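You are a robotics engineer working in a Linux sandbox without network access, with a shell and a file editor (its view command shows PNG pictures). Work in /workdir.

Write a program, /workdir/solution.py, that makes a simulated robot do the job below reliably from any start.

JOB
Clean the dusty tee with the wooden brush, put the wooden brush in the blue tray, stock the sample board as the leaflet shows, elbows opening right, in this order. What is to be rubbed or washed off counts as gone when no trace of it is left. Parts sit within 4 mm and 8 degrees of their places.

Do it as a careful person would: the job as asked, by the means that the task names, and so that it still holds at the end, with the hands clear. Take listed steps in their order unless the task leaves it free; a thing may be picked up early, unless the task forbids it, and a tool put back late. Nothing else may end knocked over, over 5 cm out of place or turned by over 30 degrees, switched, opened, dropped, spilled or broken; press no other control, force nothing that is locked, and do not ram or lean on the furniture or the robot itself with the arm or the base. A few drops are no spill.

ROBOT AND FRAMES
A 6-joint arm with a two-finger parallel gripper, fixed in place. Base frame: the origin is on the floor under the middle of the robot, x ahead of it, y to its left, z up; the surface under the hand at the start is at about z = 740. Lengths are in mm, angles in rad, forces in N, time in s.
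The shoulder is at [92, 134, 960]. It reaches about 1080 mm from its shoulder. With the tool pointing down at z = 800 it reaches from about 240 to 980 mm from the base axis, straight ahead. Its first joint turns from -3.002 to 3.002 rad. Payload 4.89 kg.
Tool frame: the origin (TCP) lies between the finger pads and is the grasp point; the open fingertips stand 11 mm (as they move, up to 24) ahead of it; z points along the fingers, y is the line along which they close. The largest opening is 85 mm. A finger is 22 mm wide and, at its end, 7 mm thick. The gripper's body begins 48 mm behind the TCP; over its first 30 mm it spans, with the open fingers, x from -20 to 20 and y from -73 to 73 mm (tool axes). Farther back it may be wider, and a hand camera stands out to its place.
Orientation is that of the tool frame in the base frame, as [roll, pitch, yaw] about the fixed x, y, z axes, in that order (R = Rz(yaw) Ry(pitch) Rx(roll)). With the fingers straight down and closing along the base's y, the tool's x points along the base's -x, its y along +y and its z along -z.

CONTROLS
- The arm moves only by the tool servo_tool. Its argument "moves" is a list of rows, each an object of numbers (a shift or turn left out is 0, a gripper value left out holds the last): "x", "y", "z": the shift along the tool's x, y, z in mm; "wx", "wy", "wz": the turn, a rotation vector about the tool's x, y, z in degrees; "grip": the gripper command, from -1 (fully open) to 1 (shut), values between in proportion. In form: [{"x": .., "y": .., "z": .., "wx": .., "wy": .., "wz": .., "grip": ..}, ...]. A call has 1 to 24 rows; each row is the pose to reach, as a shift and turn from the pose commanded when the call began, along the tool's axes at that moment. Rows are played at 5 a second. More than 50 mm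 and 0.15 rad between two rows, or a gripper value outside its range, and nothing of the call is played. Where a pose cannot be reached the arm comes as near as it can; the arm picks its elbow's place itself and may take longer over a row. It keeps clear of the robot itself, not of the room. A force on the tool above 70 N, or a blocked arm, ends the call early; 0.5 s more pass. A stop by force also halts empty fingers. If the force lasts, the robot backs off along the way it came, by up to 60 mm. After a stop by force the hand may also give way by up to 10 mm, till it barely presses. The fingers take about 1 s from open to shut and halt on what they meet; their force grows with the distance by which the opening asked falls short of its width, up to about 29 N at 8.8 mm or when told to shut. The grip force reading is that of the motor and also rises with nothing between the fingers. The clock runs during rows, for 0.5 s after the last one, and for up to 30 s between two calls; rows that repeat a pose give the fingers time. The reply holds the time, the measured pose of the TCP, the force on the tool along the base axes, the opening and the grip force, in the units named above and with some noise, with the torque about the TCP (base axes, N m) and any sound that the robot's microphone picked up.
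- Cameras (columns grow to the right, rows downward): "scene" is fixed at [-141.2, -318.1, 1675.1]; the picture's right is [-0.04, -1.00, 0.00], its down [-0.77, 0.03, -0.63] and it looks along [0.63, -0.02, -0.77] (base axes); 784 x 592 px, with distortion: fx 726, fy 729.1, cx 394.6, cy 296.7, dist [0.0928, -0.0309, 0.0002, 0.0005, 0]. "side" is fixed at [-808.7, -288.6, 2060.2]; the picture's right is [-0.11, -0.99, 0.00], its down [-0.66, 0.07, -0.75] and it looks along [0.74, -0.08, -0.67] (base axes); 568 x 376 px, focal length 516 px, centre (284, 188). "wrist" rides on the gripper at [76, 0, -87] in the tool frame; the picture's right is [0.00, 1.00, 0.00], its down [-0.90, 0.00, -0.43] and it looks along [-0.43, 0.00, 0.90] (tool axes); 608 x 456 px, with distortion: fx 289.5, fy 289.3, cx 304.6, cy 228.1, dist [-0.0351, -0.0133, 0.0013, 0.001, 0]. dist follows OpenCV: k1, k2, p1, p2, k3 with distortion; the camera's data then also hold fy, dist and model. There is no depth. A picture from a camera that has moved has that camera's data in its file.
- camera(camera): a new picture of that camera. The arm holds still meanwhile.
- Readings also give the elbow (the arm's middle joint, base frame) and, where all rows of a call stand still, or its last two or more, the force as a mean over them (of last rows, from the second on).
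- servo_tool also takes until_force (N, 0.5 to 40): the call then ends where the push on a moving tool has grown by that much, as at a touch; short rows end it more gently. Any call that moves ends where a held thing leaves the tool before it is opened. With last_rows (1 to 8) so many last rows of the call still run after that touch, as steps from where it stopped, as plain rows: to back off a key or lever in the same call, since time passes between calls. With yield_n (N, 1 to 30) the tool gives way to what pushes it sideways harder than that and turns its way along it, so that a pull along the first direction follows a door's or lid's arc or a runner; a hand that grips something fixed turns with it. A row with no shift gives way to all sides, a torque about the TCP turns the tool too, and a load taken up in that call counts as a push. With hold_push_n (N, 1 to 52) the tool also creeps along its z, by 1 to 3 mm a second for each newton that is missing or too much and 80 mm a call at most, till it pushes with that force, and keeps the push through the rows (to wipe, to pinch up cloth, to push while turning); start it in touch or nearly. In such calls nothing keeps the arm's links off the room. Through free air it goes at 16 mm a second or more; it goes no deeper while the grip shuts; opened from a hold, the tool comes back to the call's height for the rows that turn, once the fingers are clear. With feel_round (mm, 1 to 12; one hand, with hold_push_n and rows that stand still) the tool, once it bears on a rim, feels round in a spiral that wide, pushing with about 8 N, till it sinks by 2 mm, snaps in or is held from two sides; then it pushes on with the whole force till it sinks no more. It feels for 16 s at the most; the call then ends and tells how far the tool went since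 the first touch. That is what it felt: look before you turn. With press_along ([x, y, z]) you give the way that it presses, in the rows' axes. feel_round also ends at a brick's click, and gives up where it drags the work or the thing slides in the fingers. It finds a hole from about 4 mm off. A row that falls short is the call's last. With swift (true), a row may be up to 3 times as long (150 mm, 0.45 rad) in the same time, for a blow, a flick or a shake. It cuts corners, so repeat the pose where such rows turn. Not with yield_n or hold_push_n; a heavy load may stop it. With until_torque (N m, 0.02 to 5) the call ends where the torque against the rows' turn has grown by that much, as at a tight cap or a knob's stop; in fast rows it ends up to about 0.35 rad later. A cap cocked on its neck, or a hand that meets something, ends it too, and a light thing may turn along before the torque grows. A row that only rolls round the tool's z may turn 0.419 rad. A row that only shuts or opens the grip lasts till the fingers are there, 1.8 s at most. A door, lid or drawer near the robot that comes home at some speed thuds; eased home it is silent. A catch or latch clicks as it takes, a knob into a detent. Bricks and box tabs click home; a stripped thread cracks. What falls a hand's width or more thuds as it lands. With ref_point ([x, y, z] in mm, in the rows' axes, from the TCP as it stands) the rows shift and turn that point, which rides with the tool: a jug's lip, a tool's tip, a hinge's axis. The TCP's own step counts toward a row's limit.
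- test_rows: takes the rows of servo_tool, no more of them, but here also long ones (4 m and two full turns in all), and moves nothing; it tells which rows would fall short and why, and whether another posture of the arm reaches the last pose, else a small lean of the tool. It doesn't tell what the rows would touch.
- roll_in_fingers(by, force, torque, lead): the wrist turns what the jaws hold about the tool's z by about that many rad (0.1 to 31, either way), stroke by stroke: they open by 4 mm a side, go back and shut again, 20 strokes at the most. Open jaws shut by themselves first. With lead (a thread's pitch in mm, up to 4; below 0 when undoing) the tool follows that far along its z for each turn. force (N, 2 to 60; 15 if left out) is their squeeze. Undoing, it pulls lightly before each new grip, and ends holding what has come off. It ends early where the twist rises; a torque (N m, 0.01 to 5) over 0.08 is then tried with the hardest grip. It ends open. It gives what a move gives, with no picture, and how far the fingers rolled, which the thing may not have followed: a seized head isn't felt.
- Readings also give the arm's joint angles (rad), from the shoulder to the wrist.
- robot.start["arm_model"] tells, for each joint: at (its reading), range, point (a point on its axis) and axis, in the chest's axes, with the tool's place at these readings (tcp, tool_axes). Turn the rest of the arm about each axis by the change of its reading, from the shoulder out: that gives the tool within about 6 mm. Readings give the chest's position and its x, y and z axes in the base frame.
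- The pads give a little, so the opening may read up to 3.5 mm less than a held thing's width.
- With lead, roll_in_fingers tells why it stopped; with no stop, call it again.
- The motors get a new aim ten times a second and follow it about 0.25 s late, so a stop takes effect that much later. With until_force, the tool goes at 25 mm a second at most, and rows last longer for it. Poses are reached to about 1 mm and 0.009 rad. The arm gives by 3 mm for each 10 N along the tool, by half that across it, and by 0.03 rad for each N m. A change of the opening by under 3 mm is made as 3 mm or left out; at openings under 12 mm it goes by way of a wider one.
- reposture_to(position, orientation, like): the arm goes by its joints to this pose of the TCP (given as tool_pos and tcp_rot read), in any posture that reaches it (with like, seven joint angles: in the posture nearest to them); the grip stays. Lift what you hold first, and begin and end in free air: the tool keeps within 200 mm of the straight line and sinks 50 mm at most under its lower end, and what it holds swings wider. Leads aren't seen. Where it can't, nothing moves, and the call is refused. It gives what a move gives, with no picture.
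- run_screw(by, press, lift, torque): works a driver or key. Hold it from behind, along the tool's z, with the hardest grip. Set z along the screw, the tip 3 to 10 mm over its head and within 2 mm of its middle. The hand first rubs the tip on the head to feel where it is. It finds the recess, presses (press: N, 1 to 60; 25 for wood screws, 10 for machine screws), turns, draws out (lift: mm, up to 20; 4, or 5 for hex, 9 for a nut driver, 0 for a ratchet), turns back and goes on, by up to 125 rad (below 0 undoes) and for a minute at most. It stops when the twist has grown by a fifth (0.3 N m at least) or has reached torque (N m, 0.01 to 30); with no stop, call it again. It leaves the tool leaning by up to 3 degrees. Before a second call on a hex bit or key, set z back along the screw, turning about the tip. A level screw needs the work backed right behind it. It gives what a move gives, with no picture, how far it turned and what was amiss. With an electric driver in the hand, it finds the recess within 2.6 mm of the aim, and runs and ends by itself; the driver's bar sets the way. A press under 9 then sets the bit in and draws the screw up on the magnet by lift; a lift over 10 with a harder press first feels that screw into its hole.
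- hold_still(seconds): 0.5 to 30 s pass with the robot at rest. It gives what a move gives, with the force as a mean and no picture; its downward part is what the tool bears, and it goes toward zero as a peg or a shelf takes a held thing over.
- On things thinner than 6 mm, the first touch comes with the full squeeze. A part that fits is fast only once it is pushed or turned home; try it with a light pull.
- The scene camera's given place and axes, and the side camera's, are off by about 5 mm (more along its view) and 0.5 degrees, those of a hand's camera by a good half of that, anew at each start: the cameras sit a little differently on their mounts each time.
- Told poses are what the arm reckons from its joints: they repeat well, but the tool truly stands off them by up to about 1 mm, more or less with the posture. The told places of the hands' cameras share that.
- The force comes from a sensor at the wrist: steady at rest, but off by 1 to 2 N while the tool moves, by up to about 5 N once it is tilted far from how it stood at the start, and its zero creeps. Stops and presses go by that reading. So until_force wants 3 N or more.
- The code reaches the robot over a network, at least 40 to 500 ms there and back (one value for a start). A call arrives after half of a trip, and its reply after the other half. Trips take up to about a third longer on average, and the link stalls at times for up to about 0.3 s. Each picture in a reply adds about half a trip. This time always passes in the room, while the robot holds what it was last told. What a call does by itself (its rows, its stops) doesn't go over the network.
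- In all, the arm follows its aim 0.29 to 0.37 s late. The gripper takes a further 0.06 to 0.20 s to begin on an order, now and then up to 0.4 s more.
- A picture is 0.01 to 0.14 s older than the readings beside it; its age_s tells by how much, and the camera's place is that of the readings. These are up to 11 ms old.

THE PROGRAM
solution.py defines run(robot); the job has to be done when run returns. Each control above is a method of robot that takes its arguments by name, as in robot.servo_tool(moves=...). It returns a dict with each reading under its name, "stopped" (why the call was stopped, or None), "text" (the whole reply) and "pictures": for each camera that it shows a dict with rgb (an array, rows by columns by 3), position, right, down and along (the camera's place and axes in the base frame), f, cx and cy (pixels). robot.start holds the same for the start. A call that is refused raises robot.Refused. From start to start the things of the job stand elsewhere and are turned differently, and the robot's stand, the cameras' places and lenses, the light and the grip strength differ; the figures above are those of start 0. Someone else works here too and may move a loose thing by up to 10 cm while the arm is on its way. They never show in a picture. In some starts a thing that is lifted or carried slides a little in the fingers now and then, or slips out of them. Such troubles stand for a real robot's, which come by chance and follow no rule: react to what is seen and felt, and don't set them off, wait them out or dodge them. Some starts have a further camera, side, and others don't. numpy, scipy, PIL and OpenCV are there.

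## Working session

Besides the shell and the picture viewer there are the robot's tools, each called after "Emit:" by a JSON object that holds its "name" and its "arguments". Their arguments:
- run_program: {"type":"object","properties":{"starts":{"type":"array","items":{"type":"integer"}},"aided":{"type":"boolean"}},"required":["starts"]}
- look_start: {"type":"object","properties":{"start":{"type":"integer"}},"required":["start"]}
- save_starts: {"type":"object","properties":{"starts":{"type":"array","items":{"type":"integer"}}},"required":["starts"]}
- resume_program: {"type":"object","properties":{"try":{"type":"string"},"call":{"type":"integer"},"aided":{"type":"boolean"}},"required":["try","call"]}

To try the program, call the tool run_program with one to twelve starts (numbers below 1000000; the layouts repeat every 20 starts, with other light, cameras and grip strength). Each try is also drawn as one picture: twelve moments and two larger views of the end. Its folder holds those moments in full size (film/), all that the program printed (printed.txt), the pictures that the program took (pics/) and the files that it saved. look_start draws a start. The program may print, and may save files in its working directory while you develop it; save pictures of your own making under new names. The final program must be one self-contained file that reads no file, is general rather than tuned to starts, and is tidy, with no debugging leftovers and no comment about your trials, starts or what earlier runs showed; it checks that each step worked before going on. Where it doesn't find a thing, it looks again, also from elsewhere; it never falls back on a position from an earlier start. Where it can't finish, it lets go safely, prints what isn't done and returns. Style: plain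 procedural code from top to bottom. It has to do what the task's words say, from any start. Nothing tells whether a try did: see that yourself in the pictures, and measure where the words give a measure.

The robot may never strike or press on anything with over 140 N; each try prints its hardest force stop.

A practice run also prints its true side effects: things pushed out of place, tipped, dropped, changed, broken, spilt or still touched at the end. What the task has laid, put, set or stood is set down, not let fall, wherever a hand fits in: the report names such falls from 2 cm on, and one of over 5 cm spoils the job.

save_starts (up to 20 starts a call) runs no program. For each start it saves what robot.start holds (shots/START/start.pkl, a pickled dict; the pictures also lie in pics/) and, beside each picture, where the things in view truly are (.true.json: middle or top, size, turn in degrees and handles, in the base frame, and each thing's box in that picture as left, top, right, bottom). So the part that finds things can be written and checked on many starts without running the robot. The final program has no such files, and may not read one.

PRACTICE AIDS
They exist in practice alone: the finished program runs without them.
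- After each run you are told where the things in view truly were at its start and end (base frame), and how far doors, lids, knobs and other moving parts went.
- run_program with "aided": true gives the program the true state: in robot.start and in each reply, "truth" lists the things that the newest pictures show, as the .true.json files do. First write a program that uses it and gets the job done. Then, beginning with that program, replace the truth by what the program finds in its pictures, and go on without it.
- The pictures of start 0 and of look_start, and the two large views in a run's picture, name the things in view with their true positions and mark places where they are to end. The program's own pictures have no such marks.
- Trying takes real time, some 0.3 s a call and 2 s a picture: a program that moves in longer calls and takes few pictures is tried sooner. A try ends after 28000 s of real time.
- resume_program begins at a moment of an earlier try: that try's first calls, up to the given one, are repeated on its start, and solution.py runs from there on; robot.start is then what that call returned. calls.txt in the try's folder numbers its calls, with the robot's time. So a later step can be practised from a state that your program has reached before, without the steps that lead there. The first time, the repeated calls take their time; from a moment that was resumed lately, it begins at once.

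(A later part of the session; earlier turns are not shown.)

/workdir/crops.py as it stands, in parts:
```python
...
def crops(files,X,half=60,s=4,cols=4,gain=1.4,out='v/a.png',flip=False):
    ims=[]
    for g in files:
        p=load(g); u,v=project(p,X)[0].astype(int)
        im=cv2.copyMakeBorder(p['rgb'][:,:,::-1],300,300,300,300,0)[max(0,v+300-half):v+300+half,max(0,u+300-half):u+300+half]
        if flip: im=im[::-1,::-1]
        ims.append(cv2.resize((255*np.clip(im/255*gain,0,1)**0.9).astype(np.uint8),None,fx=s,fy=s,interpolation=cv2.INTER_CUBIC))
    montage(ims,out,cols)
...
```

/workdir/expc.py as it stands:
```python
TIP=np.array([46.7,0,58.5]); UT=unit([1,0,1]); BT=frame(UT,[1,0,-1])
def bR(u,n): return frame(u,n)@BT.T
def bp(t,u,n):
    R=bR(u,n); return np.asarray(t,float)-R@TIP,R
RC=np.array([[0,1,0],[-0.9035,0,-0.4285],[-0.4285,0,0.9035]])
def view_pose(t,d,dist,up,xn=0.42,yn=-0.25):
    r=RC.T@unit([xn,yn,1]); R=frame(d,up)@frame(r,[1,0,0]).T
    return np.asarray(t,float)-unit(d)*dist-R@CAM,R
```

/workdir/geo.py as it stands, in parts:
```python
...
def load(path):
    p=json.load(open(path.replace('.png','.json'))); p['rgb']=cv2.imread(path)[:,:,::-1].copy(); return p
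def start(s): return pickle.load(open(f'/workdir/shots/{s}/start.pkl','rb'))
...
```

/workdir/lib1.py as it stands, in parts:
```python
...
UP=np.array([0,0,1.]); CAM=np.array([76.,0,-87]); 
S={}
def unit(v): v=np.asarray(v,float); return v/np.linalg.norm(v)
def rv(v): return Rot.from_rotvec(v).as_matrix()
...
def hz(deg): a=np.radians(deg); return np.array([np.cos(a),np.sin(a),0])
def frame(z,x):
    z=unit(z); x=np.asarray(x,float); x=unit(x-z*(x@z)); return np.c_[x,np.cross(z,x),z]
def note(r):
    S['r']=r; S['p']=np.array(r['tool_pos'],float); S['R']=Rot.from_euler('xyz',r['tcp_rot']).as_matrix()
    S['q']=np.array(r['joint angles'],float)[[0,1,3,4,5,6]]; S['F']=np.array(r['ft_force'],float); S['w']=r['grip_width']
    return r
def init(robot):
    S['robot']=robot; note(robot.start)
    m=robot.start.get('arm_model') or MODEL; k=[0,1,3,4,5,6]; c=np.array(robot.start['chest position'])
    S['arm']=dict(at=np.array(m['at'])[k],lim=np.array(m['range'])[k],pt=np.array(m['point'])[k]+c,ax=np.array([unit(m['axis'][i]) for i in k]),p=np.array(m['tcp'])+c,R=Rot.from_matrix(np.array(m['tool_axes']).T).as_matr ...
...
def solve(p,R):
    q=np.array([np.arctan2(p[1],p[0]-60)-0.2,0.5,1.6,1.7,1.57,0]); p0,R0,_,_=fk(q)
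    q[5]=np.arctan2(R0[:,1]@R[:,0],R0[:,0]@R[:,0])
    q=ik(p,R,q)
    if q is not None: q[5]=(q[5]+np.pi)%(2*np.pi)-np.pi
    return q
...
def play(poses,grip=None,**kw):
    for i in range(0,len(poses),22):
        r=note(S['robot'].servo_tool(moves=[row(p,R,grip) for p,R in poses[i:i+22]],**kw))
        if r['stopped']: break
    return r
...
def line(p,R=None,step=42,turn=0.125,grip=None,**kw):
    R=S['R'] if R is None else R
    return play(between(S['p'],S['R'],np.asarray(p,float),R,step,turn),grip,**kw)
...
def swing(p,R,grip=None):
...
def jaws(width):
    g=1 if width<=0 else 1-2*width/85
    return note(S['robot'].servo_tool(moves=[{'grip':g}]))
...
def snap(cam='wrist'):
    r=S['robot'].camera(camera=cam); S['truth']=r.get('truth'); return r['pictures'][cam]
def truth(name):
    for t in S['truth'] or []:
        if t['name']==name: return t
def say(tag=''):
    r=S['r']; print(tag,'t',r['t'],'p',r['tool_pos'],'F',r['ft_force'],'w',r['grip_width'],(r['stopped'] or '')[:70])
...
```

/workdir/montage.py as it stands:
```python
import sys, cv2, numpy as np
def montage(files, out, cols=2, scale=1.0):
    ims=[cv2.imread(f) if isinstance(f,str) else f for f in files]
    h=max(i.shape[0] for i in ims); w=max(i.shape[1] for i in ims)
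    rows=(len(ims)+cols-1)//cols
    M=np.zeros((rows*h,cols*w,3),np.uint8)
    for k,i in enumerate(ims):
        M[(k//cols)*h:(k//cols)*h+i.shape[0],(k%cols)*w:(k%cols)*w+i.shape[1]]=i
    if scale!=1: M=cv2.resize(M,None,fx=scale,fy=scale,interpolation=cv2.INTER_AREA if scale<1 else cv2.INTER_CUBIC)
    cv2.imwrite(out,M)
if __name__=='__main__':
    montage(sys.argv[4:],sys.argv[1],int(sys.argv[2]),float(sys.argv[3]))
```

View /workdir/v/a.png

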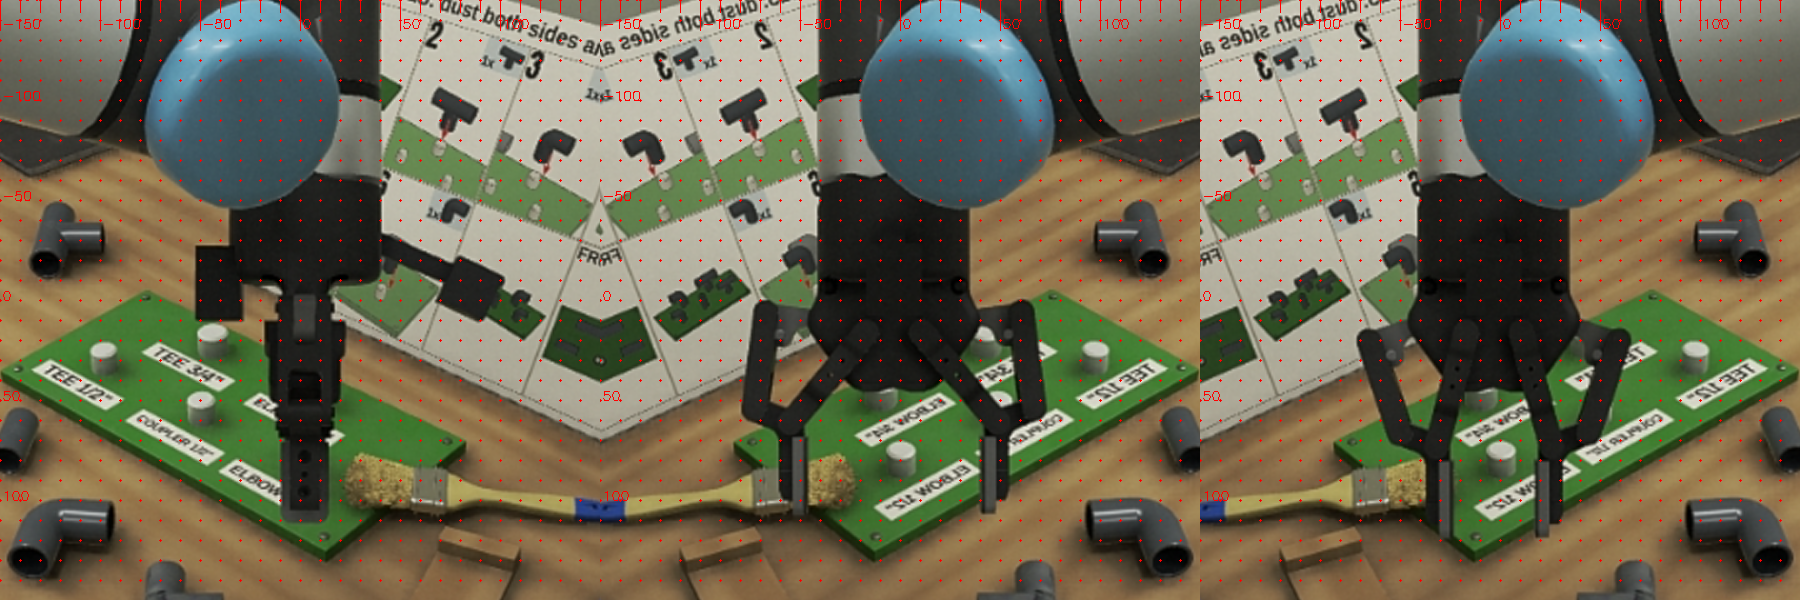

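View /workdir/v/b.png

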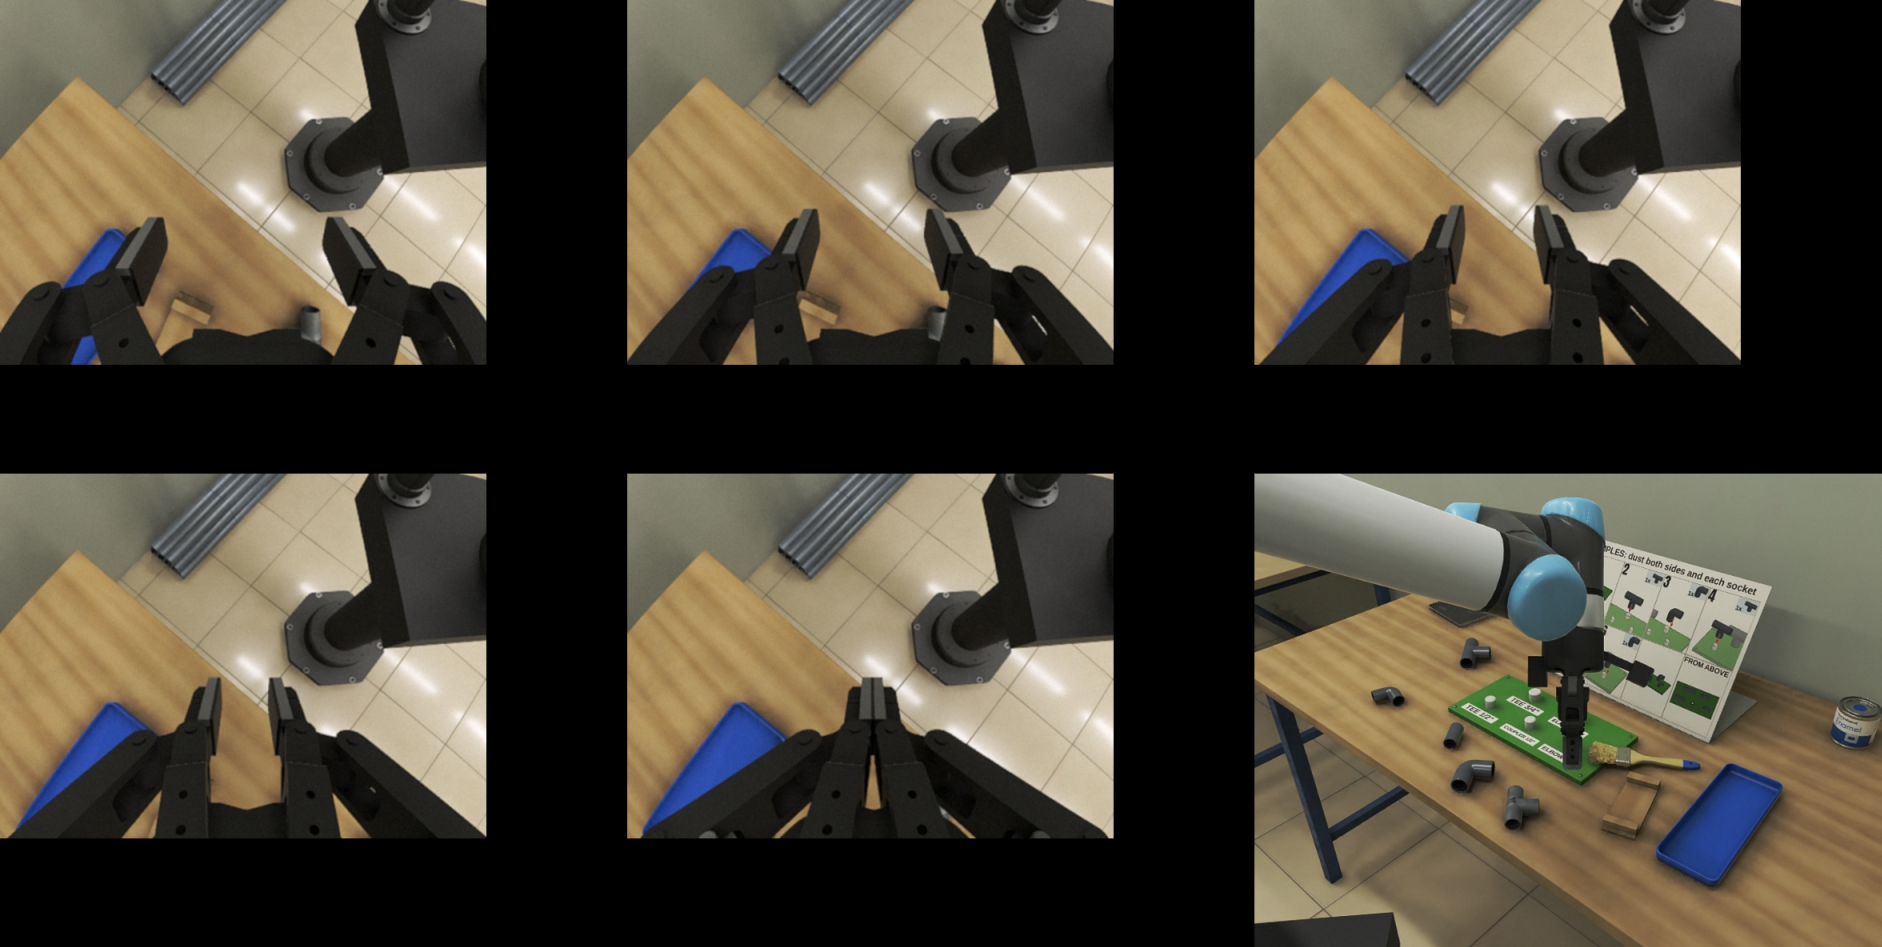

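```bash
cd /workdir
cat crops.py rim.py teeview.py; cat runs/020_start0/calls.txt | sed -n 40,70p | cut -c1-220
```

```text
from geo import *
from montage import montage
import glob,sys
def crops(files,X,half=60,s=4,cols=4,gain=1.4,out='v/a.png',flip=False):
    ims=[]
    for g in files:
        p=load(g); u,v=project(p,X)[0].astype(int)
        im=cv2.copyMakeBorder(p['rgb'][:,:,::-1],300,300,300,300,0)[max(0,v+300-half):v+300+half,max(0,u+300-half):u+300+half]
        if flip: im=im[::-1,::-1]
        ims.append(cv2.resize((255*np.clip(im/255*gain,0,1)**0.9).astype(np.uint8),None,fx=s,fy=s,interpolation=cv2.INTER_CUBIC))
    montage(ims,out,cols)
def last(k=-1): return sorted(glob.glob(sorted(glob.glob('runs/*'))[k]+'/pics/*wrist.png'),key=lambda f:int(f.split('/')[-1].split('_')[0]))
from crops import *
from scipy.ndimage import map_coordinates, gaussian_filter
def rimval(f,c0=(608.7,-394.5,830)):
    p=load(f); g=p['rgb'].astype(float); gs=gaussian_filter(g[...,2],0.6)
    t=np.linspace(0,2*np.pi,90,endpoint=False); ring=np.c_[np.cos(t),np.sin(t),0*t]
    def samp(im,c,r):
        uv=project(p,c+ring*r); return map_coordinates(im,[uv[:,1],uv[:,0]],order=1)
    best=max(((samp(gs,np.array(c0)+[dx,dy,0],12).mean()-samp(gs,np.array(c0)+[dx,dy,0],9.3).mean(),dx,dy) for dx in np.arange(-5,5.1,.33) for dy in np.arange(-5,5.1,.33)))
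    c=np.array(c0)+[best[1],best[2],0]
    rim=[np.median(samp(g[...,k],c,12)) for k in range(3)]
    uv=project(p,c)[0].astype(int); w=g[max(0,uv[1]-60):uv[1]+60,uv[0]-60:uv[0]+60].reshape(-1,3)
    white=np.percentile(w[:,2],97)
    return np.round(np.array(rim)/white*100,1),np.round(c[:2],1)
if __name__=='__main__':
  for run,sl in ((10,slice(0,None,2)),(11,slice(0,None,2)),(14,slice(None)),(16,slice(0,7)),(18,slice(0,None,2))):
    f=sorted(glob.glob(f'runs/{run:03d}*/pics/*wrist.png'))[sl]
    print(run,[list(map(float,rimval(g)[0])) for g in f])
from geo import *
from montage import montage
def teeview(f,c,yaw,s=6,z=762,gain=1.5):
    a=np.radians(yaw); ex=np.array([np.cos(a),np.sin(a),0]); ey=np.array([np.sin(a),-np.cos(a),0])
    im=ortho(load(f),[c[0],c[1],z],ex,ey,100,80,s)
    return np.clip(im*gain,0,255).astype(np.uint8)
40 56.5 s camera
41 58.3 s servo_tool
42 58.6 s camera
43 60.9 s servo_tool
44 61.2 s camera
45 62.9 s servo_tool
46 65.4 s servo_tool
47 67.6 s servo_tool
48 67.9 s camera
49 70.1 s servo_tool
50 71.1 s servo_tool
51 72.7 s servo_tool
52 72.9 s camera
53 74.2 s servo_tool
54 77.5 s servo_tool
55 79.0 s servo_tool
56 81.8 s servo_tool
57 82.0 s camera
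58 84.1 s servo_tool
59 85.2 s servo_tool
60 87.2 s servo_tool
61 87.4 s camera
62 88.7 s servo_tool
63 92.0 s servo_tool
64 93.4 s servo_tool
65 96.2 s servo_tool
66 96.5 s camera
67 98.7 s servo_tool
68 99.7 s servo_tool
69 101.7 s servo_tool
70 102.0 s camera
```

```bash
cd /workdir && cat > exp1.py <<'E'
def views(c,ds):
    for d,up in ds:
        line(S['p']+UP*max(0,940-S['p'][2]))
        p,R=view_pose(c,d,165,up)
        swing(p+UP*50,R); line(p); snap()
    line(S['p']+UP*max(0,940-S['p'][2]))
def socket(m,a,cycles):
    def P(depth,lean,off):
        L=np.radians(lean); return bp(m-a*depth-UP*off,-a*np.cos(L)-UP*np.sin(L),UP)
    p,R=P(-12,20,1); swing(p+UP*70,R); line(p); snap(); say('before')
    line(*P(18,20,1),step=5,until_force=5); say('in'); snap()
    if S['r']['stopped']: 
        line(*P(-12,20,1)); line(*P(-8,20,3)); line(*P(18,20,3),step=5,until_force=5); say('in2'); snap()
    line(*P(14,10,7),step=4,turn=0.06); say('lean'); snap()
    play([P(d,10,7) for k in range(cycles) for d in (6,13.5,21,13.5)]); say('pumped'); snap()
    line(*P(-15,10,3))
def run(robot):
    init(robot); c=np.array([608.7,-394.5,791]); a=hz(46); back=hz(-44)
    snap('scene'); print(truth('dusty tee') or [t['name'] for t in S['truth']])
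    V=[(unit(back*.85-UP*.5),-a),(unit(-back*.85-UP*.5),UP),(unit(-a*.8-UP*.6),UP)]
    views(c+a*10,V)
    socket(c+a*39,a,24)
    views(c+a*10,V)
E
cat lib1.py expc.py exp1.py > solution.py
```

```text
(no output)
```

Emit:
{"name": "resume_program", "arguments": {"try": "017_start0", "call": 46, "aided": true}}

```text
start 0: the program crashed; ended at 75 s after 6 calls; force stops 0; side effects: sample brush is still touched; picture: runs/022_start0/film.png
truly, at the start (base frame, mm): wooden brush middle [316.0, -511.0, 763.0], turned 75.0 degrees; dusty tee middle [406.0, -375.0, 753.0], turned -44.0 degrees; sample tray top [320.0, -615.0, 744.0], turned -135.0 degrees; large sample tee middle [742.0, -177.0, 756.0], turned 33.0 degrees; large sample elbow middle [506.0, -296.0, 756.0], turned -30.0 degrees; small sample coupler middle [558.0, -220.0, 753.0], turned -12.0 degrees; small sample elbow middle [648.0, -142.0, 753.0], turned -45.0 degrees
truly, at the end (base frame, mm): wooden brush middle [633.0, -287.0, 939.0], turned -100.0 degrees; dusty tee middle [618.0, -386.0, 791.0], turned 46.0 degrees; sample tray top [320.0, -615.0, 744.0], turned -135.0 degrees; large sample tee middle [742.0, -177.0, 756.0], turned 33.0 degrees; large sample elbow middle [506.0, -296.0, 756.0], turned -30.0 degrees; small sample coupler middle [558.0, -220.0, 753.0], turned -12.0 degrees; small sample elbow middle [648.0, -142.0, 753.0], turned -45.0 degrees; brush rest middle [395.0, -525.0, 750.0], turned -35.0 degrees; sample board leaflet middle [896.0, -541.0, 873.0], turned -136.0 degrees
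{'name': 'dusty tee', 'centre': [618.0, -386.0, 791.0], 'size': [78.0, 53.0, 27.0], 'yaw': 46.0, 'tilt': 90, 'foot_top_z': [752.0, 830.0]}
Traceback (most recent call last):
  File "solution.py", line 115, in run
    views(c+a*10,V)
    ~~~~~^^^^^^^^^^
  File "solution.py", line 99, in views
    swing(p+UP*50,R); line(p); snap()
    ~~~~~^^^^^^^^^^^
  File "solution.py", line 64, in swing
    assert q is not None and np.all(q>S['arm']['lim'][:,0]) and np.all(q<S['arm']['lim'][:,1]),q
           ^^^^^^^^^^^^^^^^^^^^^^^^^^^^^^^^^^^^^^^^^^^^^^^^^^^^^^^^^^^^^^^^^^^^^^^^^^^^^^^^^^^
AssertionError: None
```

```bash
cd /workdir && sed -i 's/(unit(-back\*.85-UP\*.5),UP)/(unit(-back*.7-UP*.7),UP)/' exp1.py && cat lib1.py expc.py exp1.py > solution.py && cat > v/t.py <<'E'
exec(open('/workdir/solution.py').read())
import pickle
class Rb: start=pickle.load(open('/workdir/shots/0/start.pkl','rb'))
init(Rb)
c=np.array([608.7,-394.5,791]); a=hz(46); back=hz(-44)
for d,up in [(unit(back*.85-UP*.5),-a),(unit(-back*.7-UP*.7),UP),(unit(-back*.8-UP*.6),UP),(unit(-back*.8-UP*.6),a),(unit(-back*.8-UP*.6),-a),(unit(-a*.8-UP*.6),UP)]:
    p,R=view_pose(c,d,165,up); print(p.round(),R[:,2].round(2),solve(p,R),solve(p+UP*50,R), (p+R@TIP).round())
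E
python v/t.py
```

```text
[ 618. -320.  856.] [ 0.59 -0.8  -0.13] [-0.60815765  1.02929838  2.02097161  4.4837302   1.89819646 -1.61969512] [-0.60815802  0.8980589   2.07033946  4.40185866  1.8981959  -1.61969495] [ 615. -395.  853.]
[ 653. -483.  800.] [-0.81  0.25 -0.52] None None [ 586. -450.  807.]
[ 653. -484.  786.] [-0.86  0.3  -0.41] None None [ 588. -452.  804.]
[ 594. -464.  861.] [-0.57  0.79 -0.24] None None [ 597. -390.  852.]
[ 706. -405.  808.] [-0.47  0.22 -0.85] [-0.69459646  1.24225939  0.41110751  1.116324    1.702437   -1.57778905] [-0.6945962   1.2346667   0.29883698  0.99645734  1.7024371  -1.57778838] [ 652. -430.  763.]
[ 698. -350.  786.] [-0.3  -0.86 -0.41] [-0.38321448  1.03111953  1.42650589  2.5670623   2.71610397 -1.50286333] [-0.38321448  0.94178948  1.44479488  2.49602125  2.71610397 -1.50286333] [ 666. -416.  804.]
```

```bash
cd /workdir && cat >> expc.py <<'E'
def repo(p,R): return note(S['robot'].reposture_to(position=[float(x) for x in p],orientation=[float(x) for x in Rot.from_matrix(R).as_euler('xyz')]))
def show(n=6,tilts=(0,)):
    """hold the held thing before the scene camera and roll it"""
    C=np.array([-141.2,-318.1,1675.1]); al=unit([0.63,-0.02,-0.77]); X=C+al*190
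    line(S['p']+UP*max(0,950-S['p'][2]))
    for t in tilts:
        z=unit(np.array([-0.25,-1,0.1])*np.cos(np.radians(t))-al*np.sin(np.radians(t)))
        R=frame(z,al)
        if t==tilts[0]: repo(np.array([300,-300,1250.]),R); repo(X-z*20,R)
        for k in range(n):
            Rk=R@rv([0,0,(k-(n-1)/2)*2*np.pi/n])
            repo(X-z*20,Rk); snap('scene')
E
cat > exp1.py <<'E'
def run(robot):
    init(robot); line(S['p']+UP*40,step=10); show(8)
E
cat lib1.py expc.py exp1.py > solution.py
```

```text
(no output)
```

Emit:
{"name": "resume_program", "arguments": {"try": "007_start0", "call": 19, "aided": true}}

```text
start 0: the program crashed; ended at 33 s after 4 calls; force stops 0; side effects: sample small tee is still touched; picture: runs/023_start0/film.png
truly, at the start (base frame, mm): wooden brush middle [316.0, -511.0, 763.0], turned 75.0 degrees; dusty tee middle [406.0, -375.0, 753.0], turned -44.0 degrees; sample tray top [320.0, -615.0, 744.0], turned -135.0 degrees; large sample tee middle [742.0, -177.0, 756.0], turned 33.0 degrees; large sample elbow middle [506.0, -296.0, 756.0], turned -30.0 degrees; small sample coupler middle [558.0, -220.0, 753.0], turned -12.0 degrees; small sample elbow middle [648.0, -142.0, 753.0], turned -45.0 degrees
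truly, at the end (base frame, mm): wooden brush middle [316.0, -511.0, 763.0], turned 75.0 degrees; dusty tee middle [314.0, -340.0, 1247.0], turned 107.0 degrees; sample tray top [320.0, -615.0, 744.0], turned -135.0 degrees; large sample tee middle [742.0, -177.0, 756.0], turned 33.0 degrees; large sample elbow middle [506.0, -296.0, 756.0], turned -30.0 degrees; small sample coupler middle [558.0, -220.0, 753.0], turned -12.0 degrees; small sample elbow middle [648.0, -142.0, 753.0], turned -45.0 degrees
Traceback (most recent call last):
  File "solution.py", line 108, in run
    init(robot); line(S['p']+UP*40,step=10); show(8)
                                             ~~~~^^^
  File "solution.py", line 103, in show
    if t==tilts[0]: repo(np.array([300,-300,1250.]),R); repo(X-z*20,R)
                                                        ~~~~^^^^^^^^^^
  File "solution.py", line 95, in repo
    def repo(p,R): return note(S['robot'].reposture_to(position=[float(x) for x in p],orientation=[float(x) for x in Rot.from_matrix(R).as_euler('xyz')]))
                               ~~~~~~~~~~~~~~~~~~~~~~~^^^^^^^^^^^^^^^^^^^^^^^^^^^^^^^^^^^^^^^^^^^^^^^^^^^^^^^^^^^^^^^^^^^^^^^^^^^^^^^^^^^^^^^^^^^^^^^^^^^
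Refused: it found no way there; nothing moved
```

```bash
cd /workdir && python - <<'E'
s=open('expc.py').read()
i=s.index('def show(')
s=s[:i]+'''def show(n=6):
    X=np.array([-5,-385,1500.]); z=unit([-0.62,-0.62,-0.42])
    line(S['p']+UP*max(0,950-S['p'][2]))
    R=frame(z,[1,-1,0]); swing(np.array([300,-400,1250.]),R); swing(X-z*20,R)
    q6=S['q'][5]; R=S['R']
    for k in range(n):
        swing(X-z*20,R@rv([0,0,(k-(n-1)/2)*2*np.pi/n-q6])); snap('scene')
'''
open('expc.py','w').write(s)
E
cat lib1.py expc.py exp1.py > solution.py
```

```text
(no output)
```

Emit:
{"name": "resume_program", "arguments": {"try": "007_start0", "call": 19, "aided": true}}

```text
start 0: the program crashed; ended at 41 s after 7 calls; force stops 0; side effects: sample small tee is still touched; picture: runs/024_start0/film.png
truly, at the start (base frame, mm): wooden brush middle [316.0, -511.0, 763.0], turned 75.0 degrees; dusty tee middle [406.0, -375.0, 753.0], turned -44.0 degrees; sample tray top [320.0, -615.0, 744.0], turned -135.0 degrees; large sample tee middle [742.0, -177.0, 756.0], turned 33.0 degrees; large sample elbow middle [506.0, -296.0, 756.0], turned -30.0 degrees; small sample coupler middle [558.0, -220.0, 753.0], turned -12.0 degrees; small sample elbow middle [648.0, -142.0, 753.0], turned -45.0 degrees
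truly, at the end (base frame, mm): wooden brush middle [316.0, -511.0, 763.0], turned 75.0 degrees; dusty tee middle [53.0, -416.0, 1452.0], turned 94.0 degrees; sample tray top [320.0, -615.0, 744.0], turned -135.0 degrees; large sample tee middle [742.0, -177.0, 756.0], turned 33.0 degrees; large sample elbow middle [506.0, -296.0, 756.0], turned -30.0 degrees; small sample coupler middle [558.0, -220.0, 753.0], turned -12.0 degrees; small sample elbow middle [648.0, -142.0, 753.0], turned -45.0 degrees
Traceback (most recent call last):
  File "solution.py", line 104, in run
    init(robot); line(S['p']+UP*40,step=10); show(8)
                                             ~~~~^^^
  File "solution.py", line 102, in show
    swing(X-z*20,R@rv([0,0,(k-(n-1)/2)*2*np.pi/n-q6])); snap('scene')
    ~~~~~^^^^^^^^^^^^^^^^^^^^^^^^^^^^^^^^^^^^^^^^^^^^^
  File "solution.py", line 71, in swing
    return play(P,grip)
  File "solution.py", line 49, in play
    r=note(S['robot'].servo_tool(moves=[row(p,R,grip) for p,R in poses[i:i+22]],**kw))
           ~~~~~~~~~~~~~~~~~~~~~^^^^^^^^^^^^^^^^^^^^^^^^^^^^^^^^^^^^^^^^^^^^^^^^^^^^^
Refused: row 1 steps farther than a row can; nothing moved
```

```bash
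cd /workdir && sed -i 's/X=np.array(\[-5,-385,1500.\])/X=np.array([75,-400,1440.])/' expc.py && cat lib1.py expc.py exp1.py > solution.py
```

```text
(no output)
```

Emit:
{"name": "resume_program", "arguments": {"try": "007_start0", "call": 19, "aided": true}}

```text
start 0: the program ran to its end; ended at 68 s after 22 calls; force stops 0; side effects: sample small tee is still touched; picture: runs/025_start0/film.png
truly, at the start (base frame, mm): wooden brush middle [316.0, -511.0, 763.0], turned 75.0 degrees; dusty tee middle [406.0, -375.0, 753.0], turned -44.0 degrees; sample tray top [320.0, -615.0, 744.0], turned -135.0 degrees; large sample tee middle [742.0, -177.0, 756.0], turned 33.0 degrees; large sample elbow middle [506.0, -296.0, 756.0], turned -30.0 degrees; small sample coupler middle [558.0, -220.0, 753.0], turned -12.0 degrees; small sample elbow middle [648.0, -142.0, 753.0], turned -45.0 degrees
truly, at the end (base frame, mm): wooden brush middle [316.0, -511.0, 763.0], turned 75.0 degrees; dusty tee middle [65.0, -422.0, 1454.0], turned 81.0 degrees; sample tray top [320.0, -615.0, 744.0], turned -135.0 degrees; large sample tee middle [742.0, -177.0, 756.0], turned 33.0 degrees; large sample elbow middle [506.0, -296.0, 756.0], turned -30.0 degrees; small sample coupler middle [558.0, -220.0, 753.0], turned -12.0 degrees; small sample elbow middle [648.0, -142.0, 753.0], turned -45.0 degrees
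```

```bash
cd /workdir && python -c "
from crops import *
f=sorted(glob.glob('runs/025*/pics/*scene.png'))[-8:]
crops(f,[75,-400,1440],half=150,s=1.5,cols=4,gain=1.6)"
```

```text
(no output)
```

View /workdir/v/a.png

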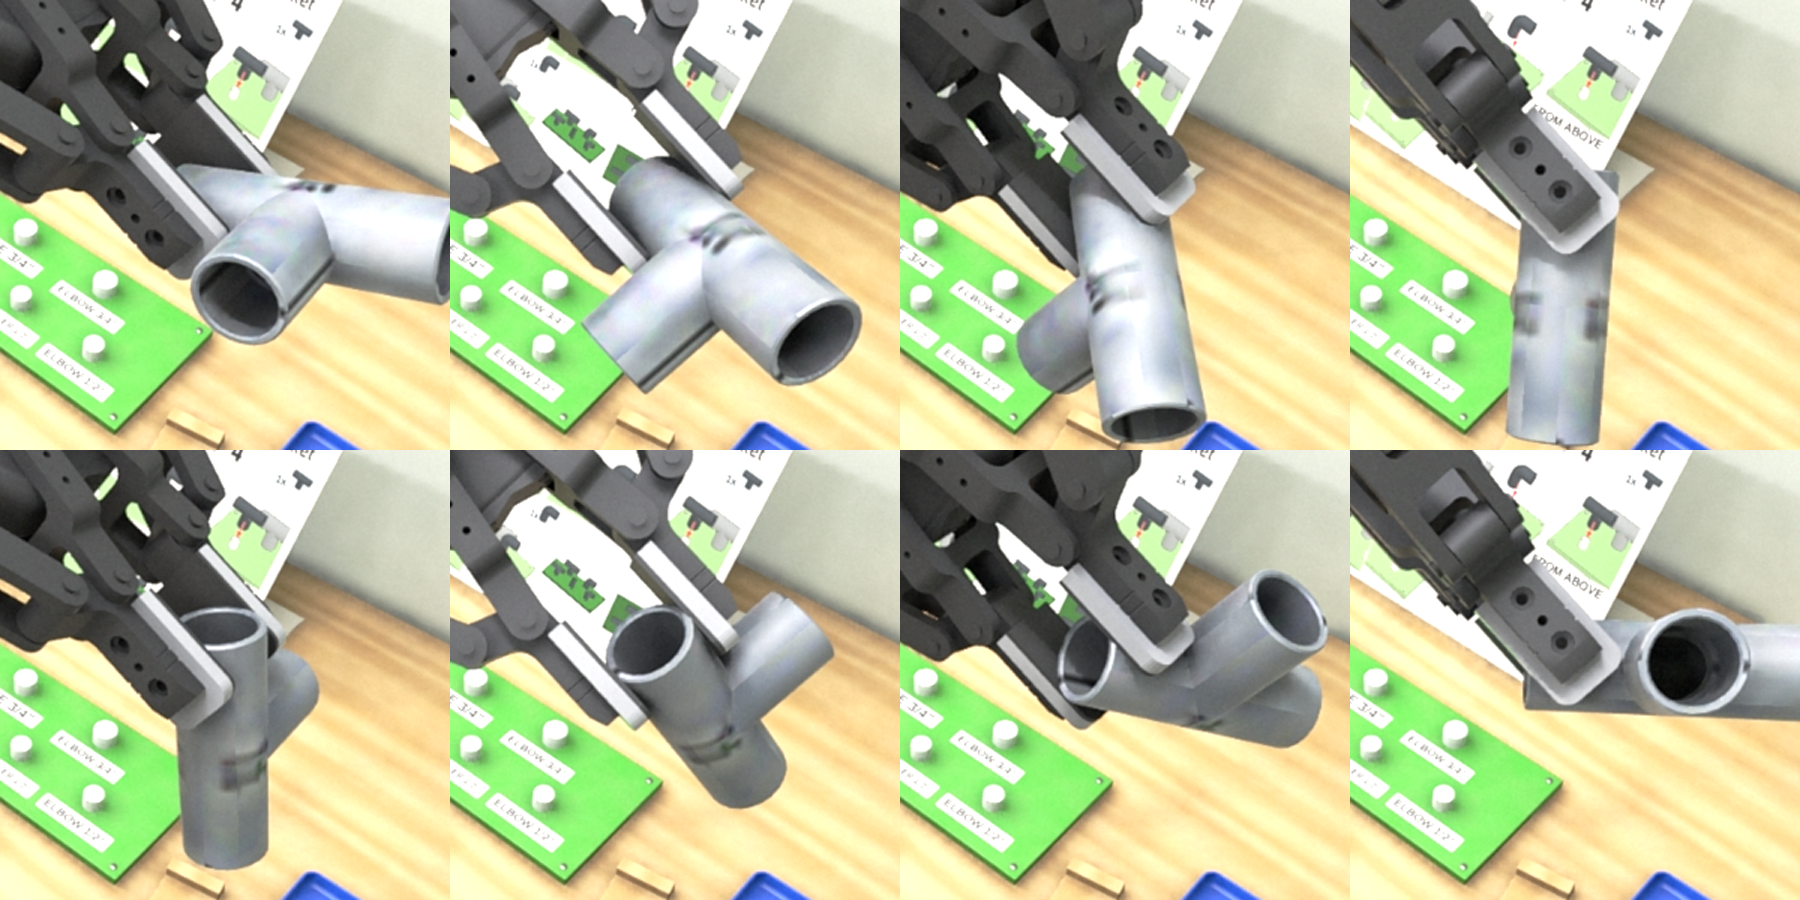

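```bash
cd /workdir && cat >> expc.py <<'E'
def park(c=(395,-525,764.5),u=hz(-35)):
    line(S['p']+UP*max(0,900-S['p'][2]))
    c=np.array(c,float); p,R=bp(c+u*99,u,UP); swing(p+UP*100,R); line(p+UP*12); line(p-UP*3,step=4,until_force=3); say('park'); jaws(60); line(S['p']+UP*130)
def inspect(top,y):
    R=frame(-UP,np.cross(y,-UP))
    if abs(solve(top,R)[5])>1.6: R=R@rv([0,0,np.pi])
    swing(top+UP*70,R); jaws(50); line(top+UP*7); jaws(0); line(S['p']+UP*30,step=10); show(8)
def socket(m,a,cycles):
    def P(depth,lean,off):
        L=np.radians(lean); return bp(m-a*depth-UP*off,-a*np.cos(L)-UP*np.sin(L),UP)
    p,R=P(-12,20,1); line(S['p']+UP*max(0,900-S['p'][2])); swing(p+UP*90,R); line(p); snap(); say('before')
    line(*P(18,20,1),step=5,until_force=5); say('in'); snap()
    if S['r']['stopped']: 
        line(*P(-12,20,1)); line(*P(-8,20,3)); line(*P(18,20,3),step=5,until_force=5); say('in2'); snap()
    line(*P(14,10,7),step=4,turn=0.06); say('lean'); snap()
    play([P(d,10,7) for k in range(cycles) for d in (6,13.5,21,13.5)]); say('pumped'); snap()
    line(*P(-15,10,3)); snap()
E
cat > exp1.py <<'E'
def run(robot):
    init(robot); c=np.array([608.7,-394.5,791]); a=hz(46); back=hz(-44)
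    socket(c+a*39,a,24)
    park(u=hz(145))
    snap('scene'); t=truth('dusty tee'); print(t)
    inspect(c+UP*39,hz(t['yaw']))
E
cat lib1.py expc.py exp1.py > solution.py
```

```text
(no output)
```

Emit:
{"name": "resume_program", "arguments": {"try": "017_start0", "call": 46, "aided": true}}

```text
start 0: the program ran to its end; ended at 162 s after 49 calls; force stops 0; side effects: sample small tee is still touched; picture: runs/026_start0/film.png
truly, at the start (base frame, mm): wooden brush middle [316.0, -511.0, 763.0], turned 75.0 degrees; dusty tee middle [406.0, -375.0, 753.0], turned -44.0 degrees; sample tray top [320.0, -615.0, 744.0], turned -135.0 degrees; large sample tee middle [742.0, -177.0, 756.0], turned 33.0 degrees; large sample elbow middle [506.0, -296.0, 756.0], turned -30.0 degrees; small sample coupler middle [558.0, -220.0, 753.0], turned -12.0 degrees; small sample elbow middle [648.0, -142.0, 753.0], turned -45.0 degrees
truly, at the end (base frame, mm): wooden brush middle [394.0, -525.0, 764.0], turned 145.0 degrees; dusty tee middle [48.0, -412.0, 1436.0], turned 46.0 degrees; sample tray top [320.0, -615.0, 744.0], turned -135.0 degrees; large sample tee middle [742.0, -177.0, 756.0], turned 33.0 degrees; large sample elbow middle [506.0, -296.0, 756.0], turned -30.0 degrees; small sample coupler middle [558.0, -220.0, 753.0], turned -12.0 degrees; small sample elbow middle [648.0, -142.0, 753.0], turned -45.0 degrees
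before t 71.5 p [690.3, -310.1, 823.1] F [0.1, -1.1, 1.8] w 40.1 
in t 74.0 p [670.2, -331.1, 823.9] F [1.2, 0.4, 2.0] w 40.1 
lean t 76.4 p [675.6, -324.6, 805.3] F [-0.6, -1.1, 3.1] w 40.1 
pumped t 100.0 p [676.1, -324.6, 805.0] F [-0.5, -1.4, 2.5] w 40.1 
park t 109.8 p [374.8, -511.6, 773.4] F [-2.5, 0.2, 4.5] w 40.1 stopped in row 4: the force on the tool changed by as much as was aske
{'name': 'dusty tee', 'centre': [617.0, -387.0, 791.0], 'size': [78.0, 53.0, 27.0], 'yaw': 70.0, 'tilt': 90, 'foot_top_z': [752.0, 830.0]}
```

```bash
cd /workdir && python -c "
from crops import *
f=sorted(glob.glob('runs/026*/pics/*scene.png'))[-8:]
crops(f,[55,-412,1436],half=130,s=1.7,cols=4,gain=1.6)
f=sorted(glob.glob('runs/026*/pics/*wrist.png'))[-5:]
crops(f,[620,-383,791],half=100,s=2,cols=5,gain=1.6,out='v/b.png')"
```

```text
(no output)
```

View /workdir/v/a.png

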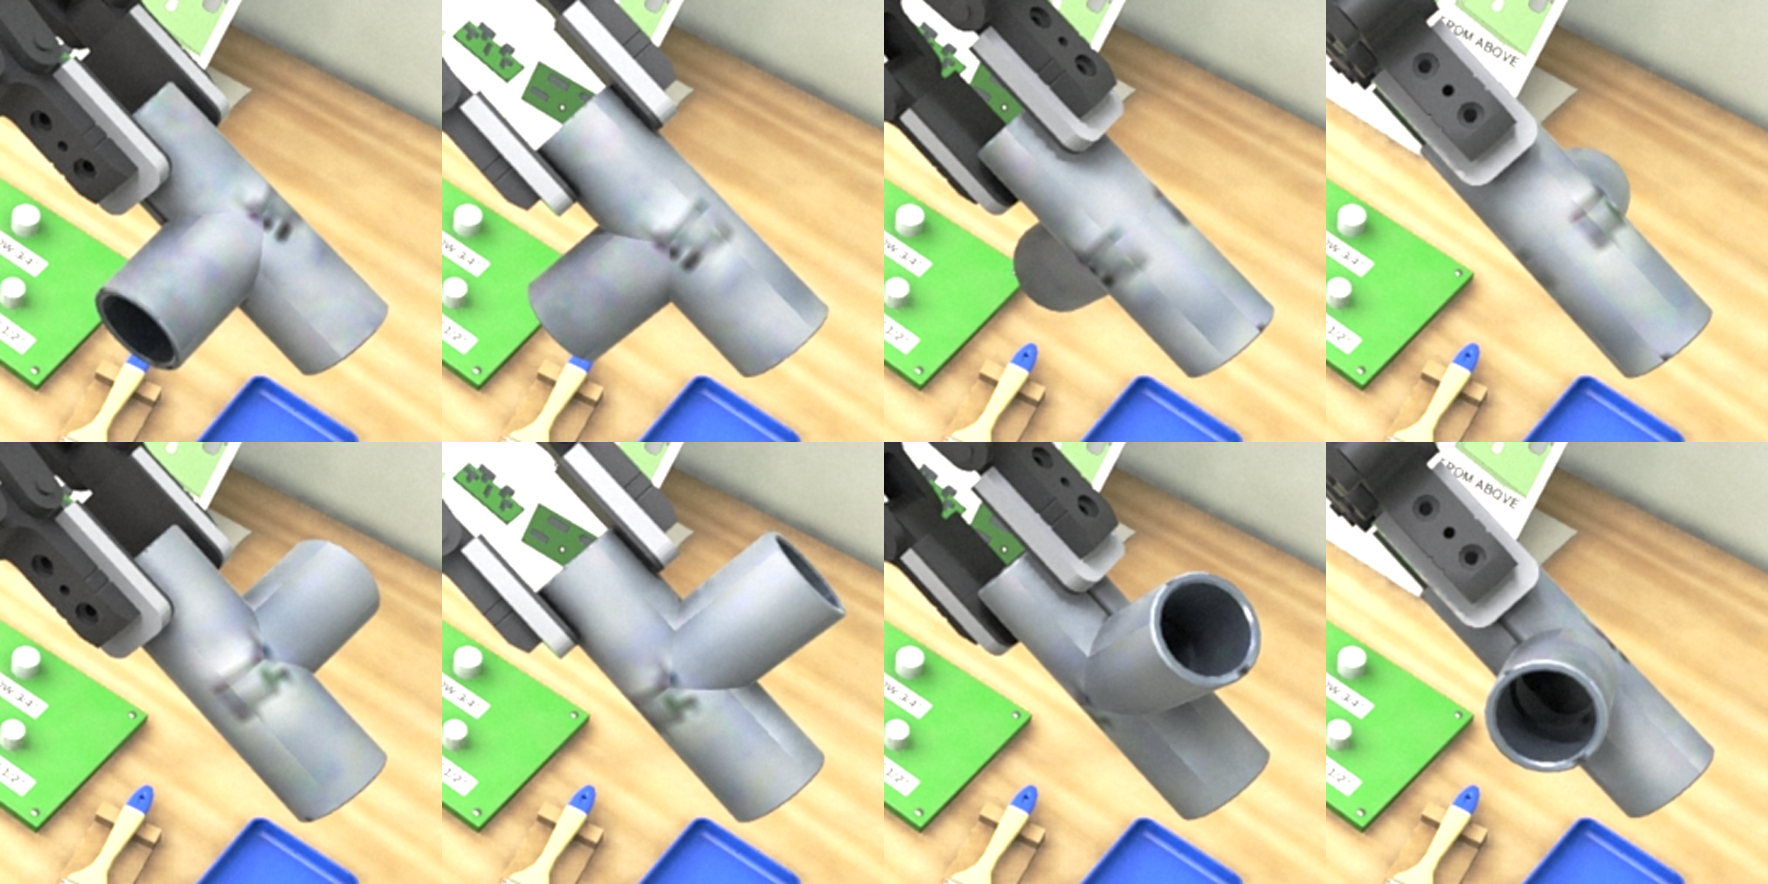

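View /workdir/v/b.png

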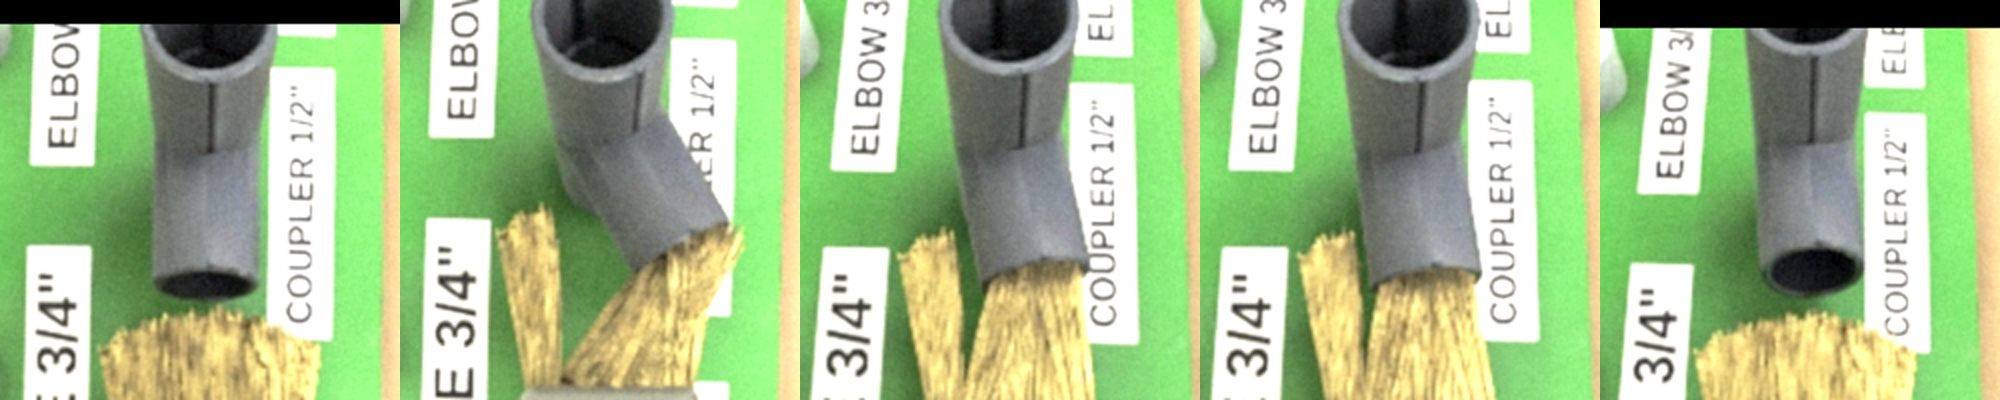

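```bash
cd /workdir
sed -n 46,75p runs/026_start0/calls.txt | tr '\n' ';'
```

```text
46 65.4 s servo_tool;47 66.4 s servo_tool;48 70.1 s servo_tool;49 71.5 s servo_tool;50 71.8 s camera;51 74.0 s servo_tool;52 74.3 s camera;53 76.4 s servo_tool;54 76.7 s camera;55 82.0 s servo_tool;56 87.2 s servo_tool;57 92.4 s servo_tool;58 97.6 s servo_tool;59 100.0 s servo_tool;60 100.3 s camera;61 101.4 s servo_tool;62 101.7 s camera;63 103.2 s servo_tool;64 106.5 s servo_tool;65 107.9 s servo_tool;66 109.8 s servo_tool;67 111.4 s servo_tool;68 113.0 s servo_tool;69 113.3 s camera;70 115.9 s servo_tool;71 117.1 s servo_tool;72 118.4 s servo_tool;73 120.0 s servo_tool;74 121.4 s servo_tool;75 122.7 s servo_tool;
```

```bash
cd /workdir && cat >> expc.py <<'E'
def take_brush(c=(394.3,-525,764.5),u=hz(145)):
    c=np.array(c,float); p,R=bp(c+u*99,u,UP); line(S['p']+UP*max(0,900-S['p'][2])); swing(p+UP*100,R); jaws(60); line(p+UP*25); line(p,step=8,until_force=4); say('at brush'); jaws(0); say('held'); line(S['p']+UP*130)
def side(J,t,n,beta=12,delta=6,hi=2,lo=-24,off=0):
    b=np.radians(beta); u=-UP*np.cos(b)+t*np.sin(b); nn=UP*np.sin(b)+t*np.cos(b); w=np.cross(UP,t)*off
    def P(h,d): return bp(J+w+UP*h+t*(-13.5-5+d),u,nn)
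    p,R=P(lo,-12); line(S['p']+UP*max(0,930-S['p'][2])); swing(p+UP*90,R); line(p); say('beside'); line(*P(lo,delta),step=5); say('on'); snap()
    play([P(h,delta) for k in range(n) for h in ((hi+lo)/2,hi,(hi+lo)/2,lo)]); say('stroked'); snap(); line(*P(lo,-12)); line(S['p']+UP*90)
E
cat > exp1.py <<'E'
def run(robot):
    init(robot); c=np.array([608.7,-394.5,791]); a=hz(70); back=hz(-44); a1=hz(46)
    z0=unit(a-UP); R=frame(z0,a+UP); swing(c-z0*90,R); jaws(55); line(c-z0*12); jaws(0); say('grip')
    line(S['p']+UP*25,step=8); line(S['p']+UP*30)
    z1=unit(-a1-UP); R=frame(z1,a1-UP); swing(c-z1*12+UP*55,R); line(c-z1*12+UP*22); line(c-z1*12-UP*3,step=4,until_force=6); say('seated'); jaws(55); line(S['p']-z1*70)
    take_brush()
    side(c,back,12); side(c,-back,12)
    park(u=hz(145))
    snap('scene'); t=truth('dusty tee'); print(t)
    a=hz(t['yaw']); 
    z=unit(-UP+a*0.0); R=frame(z,a); top=c+a*0
    swing(top+UP*90,frame(-UP,np.cross(a,UP))); jaws(85); line(top+UP*8); jaws(0); say('ends'); line(S['p']+UP*30,step=10); show(8)
E
cat lib1.py expc.py exp1.py > solution.py
```

```text
(no output)
```

Emit:
{"name": "resume_program", "arguments": {"try": "026_start0", "call": 68, "aided": true}}

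```text
start 0: the program crashed; ended at 150 s after 19 calls; force stops 0; side effects: sample brush is still touched; picture: runs/027_start0/film.png
truly, at the start (base frame, mm): wooden brush middle [316.0, -511.0, 763.0], turned 75.0 degrees; dusty tee middle [406.0, -375.0, 753.0], turned -44.0 degrees; sample tray top [320.0, -615.0, 744.0], turned -135.0 degrees; large sample tee middle [742.0, -177.0, 756.0], turned 33.0 degrees; large sample elbow middle [506.0, -296.0, 756.0], turned -30.0 degrees; small sample coupler middle [558.0, -220.0, 753.0], turned -12.0 degrees; small sample elbow middle [648.0, -142.0, 753.0], turned -45.0 degrees
truly, at the end (base frame, mm): wooden brush middle [394.0, -525.0, 921.0], turned 145.0 degrees; dusty tee middle [609.0, -396.0, 779.0], turned 46.0 degrees; sample tray top [320.0, -615.0, 744.0], turned -135.0 degrees; large sample tee middle [742.0, -177.0, 756.0], turned 33.0 degrees; large sample elbow middle [506.0, -296.0, 756.0], turned -30.0 degrees; small sample coupler middle [558.0, -220.0, 753.0], turned -12.0 degrees; small sample elbow middle [648.0, -142.0, 753.0], turned -45.0 degrees; brush rest middle [395.0, -525.0, 750.0], turned -35.0 degrees; blue tray middle [320.0, -615.0, 750.0], turned -135.0 degrees
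grip t 120.5 p [606.5, -402.3, 799.8] F [-1.8, 1.2, 1.6] w 26.8 
seated t 130.5 p [614.8, -389.4, 797.8] F [-0.7, -1.4, 4.2] w 26.8 stopped in row 7: the force on the tool changed by as much as was aske
at brush t 145.3 p [374.6, -511.4, 772.8] F [-3.5, 0.1, 4.2] w 60.0 
held t 147.5 p [374.6, -511.4, 772.9] F [-3.5, 0.1, 4.4] w 40.1 
Traceback (most recent call last):
  File "solution.py", line 133, in run
    side(c,back,12); side(c,-back,12)
    ~~~~^^^^^^^^^^^
  File "solution.py", line 125, in side
    p,R=P(lo,-12); line(S['p']+UP*max(0,930-S['p'][2])); swing(p+UP*90,R); line(p); say('beside'); line(*P(lo,delta),step=5); say('on'); snap()
                                                         ~~~~~^^^^^^^^^^^
  File "solution.py", line 64, in swing
    assert q is not None and np.all(q>S['arm']['lim'][:,0]) and np.all(q<S['arm']['lim'][:,1]),q
           ^^^^^^^^^^^^^^^^^^^^^^^^^^^^^^^^^^^^^^^^^^^^^^^^^^^^^^^^^^^^^^^^^^^^^^^^^^^^^^^^^^^
AssertionError: [-0.81615537  0.75093098  1.03020895  1.20567412  1.59700383  3.10116233]
```

```bash
cd /workdir && sed -i 's/def side(J,t,n,beta=12,delta=6,hi=2,lo=-24,off=0):/def side(J,t,n,beta=12,delta=6,hi=2,lo=-24,off=0,k=1):/; s/nn=UP\*np.sin(b)+t\*np.cos(b); w=/nn=k*(UP*np.sin(b)+t*np.cos(b)); w=/' expc.py && cat > exp1.py <<'E'
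def run(robot):
    init(robot); c=np.array([608.7,-394.5,791]); a=hz(70); back=hz(-44); a1=hz(46)
    side(c,back,12,k=-1); side(c,-back,12)
    park(u=hz(145))
    snap('scene'); t=truth('dusty tee'); print(t)
    a=hz(t['yaw']); top=c
    R=frame(-UP,np.cross(a,UP))
    if abs(solve(top,R)[5])>1.6: R=R@rv([0,0,np.pi])
    swing(top+UP*90,R); jaws(85); line(top+UP*8); jaws(0); say('ends'); line(S['p']+UP*30,step=10); show(8)
E
cat lib1.py expc.py exp1.py > solution.py; tail -3 runs/027_start0/calls.txt
```

```text
85 147.5 s servo_tool
86 149.1 s servo_tool
87 150.1 s servo_tool
```

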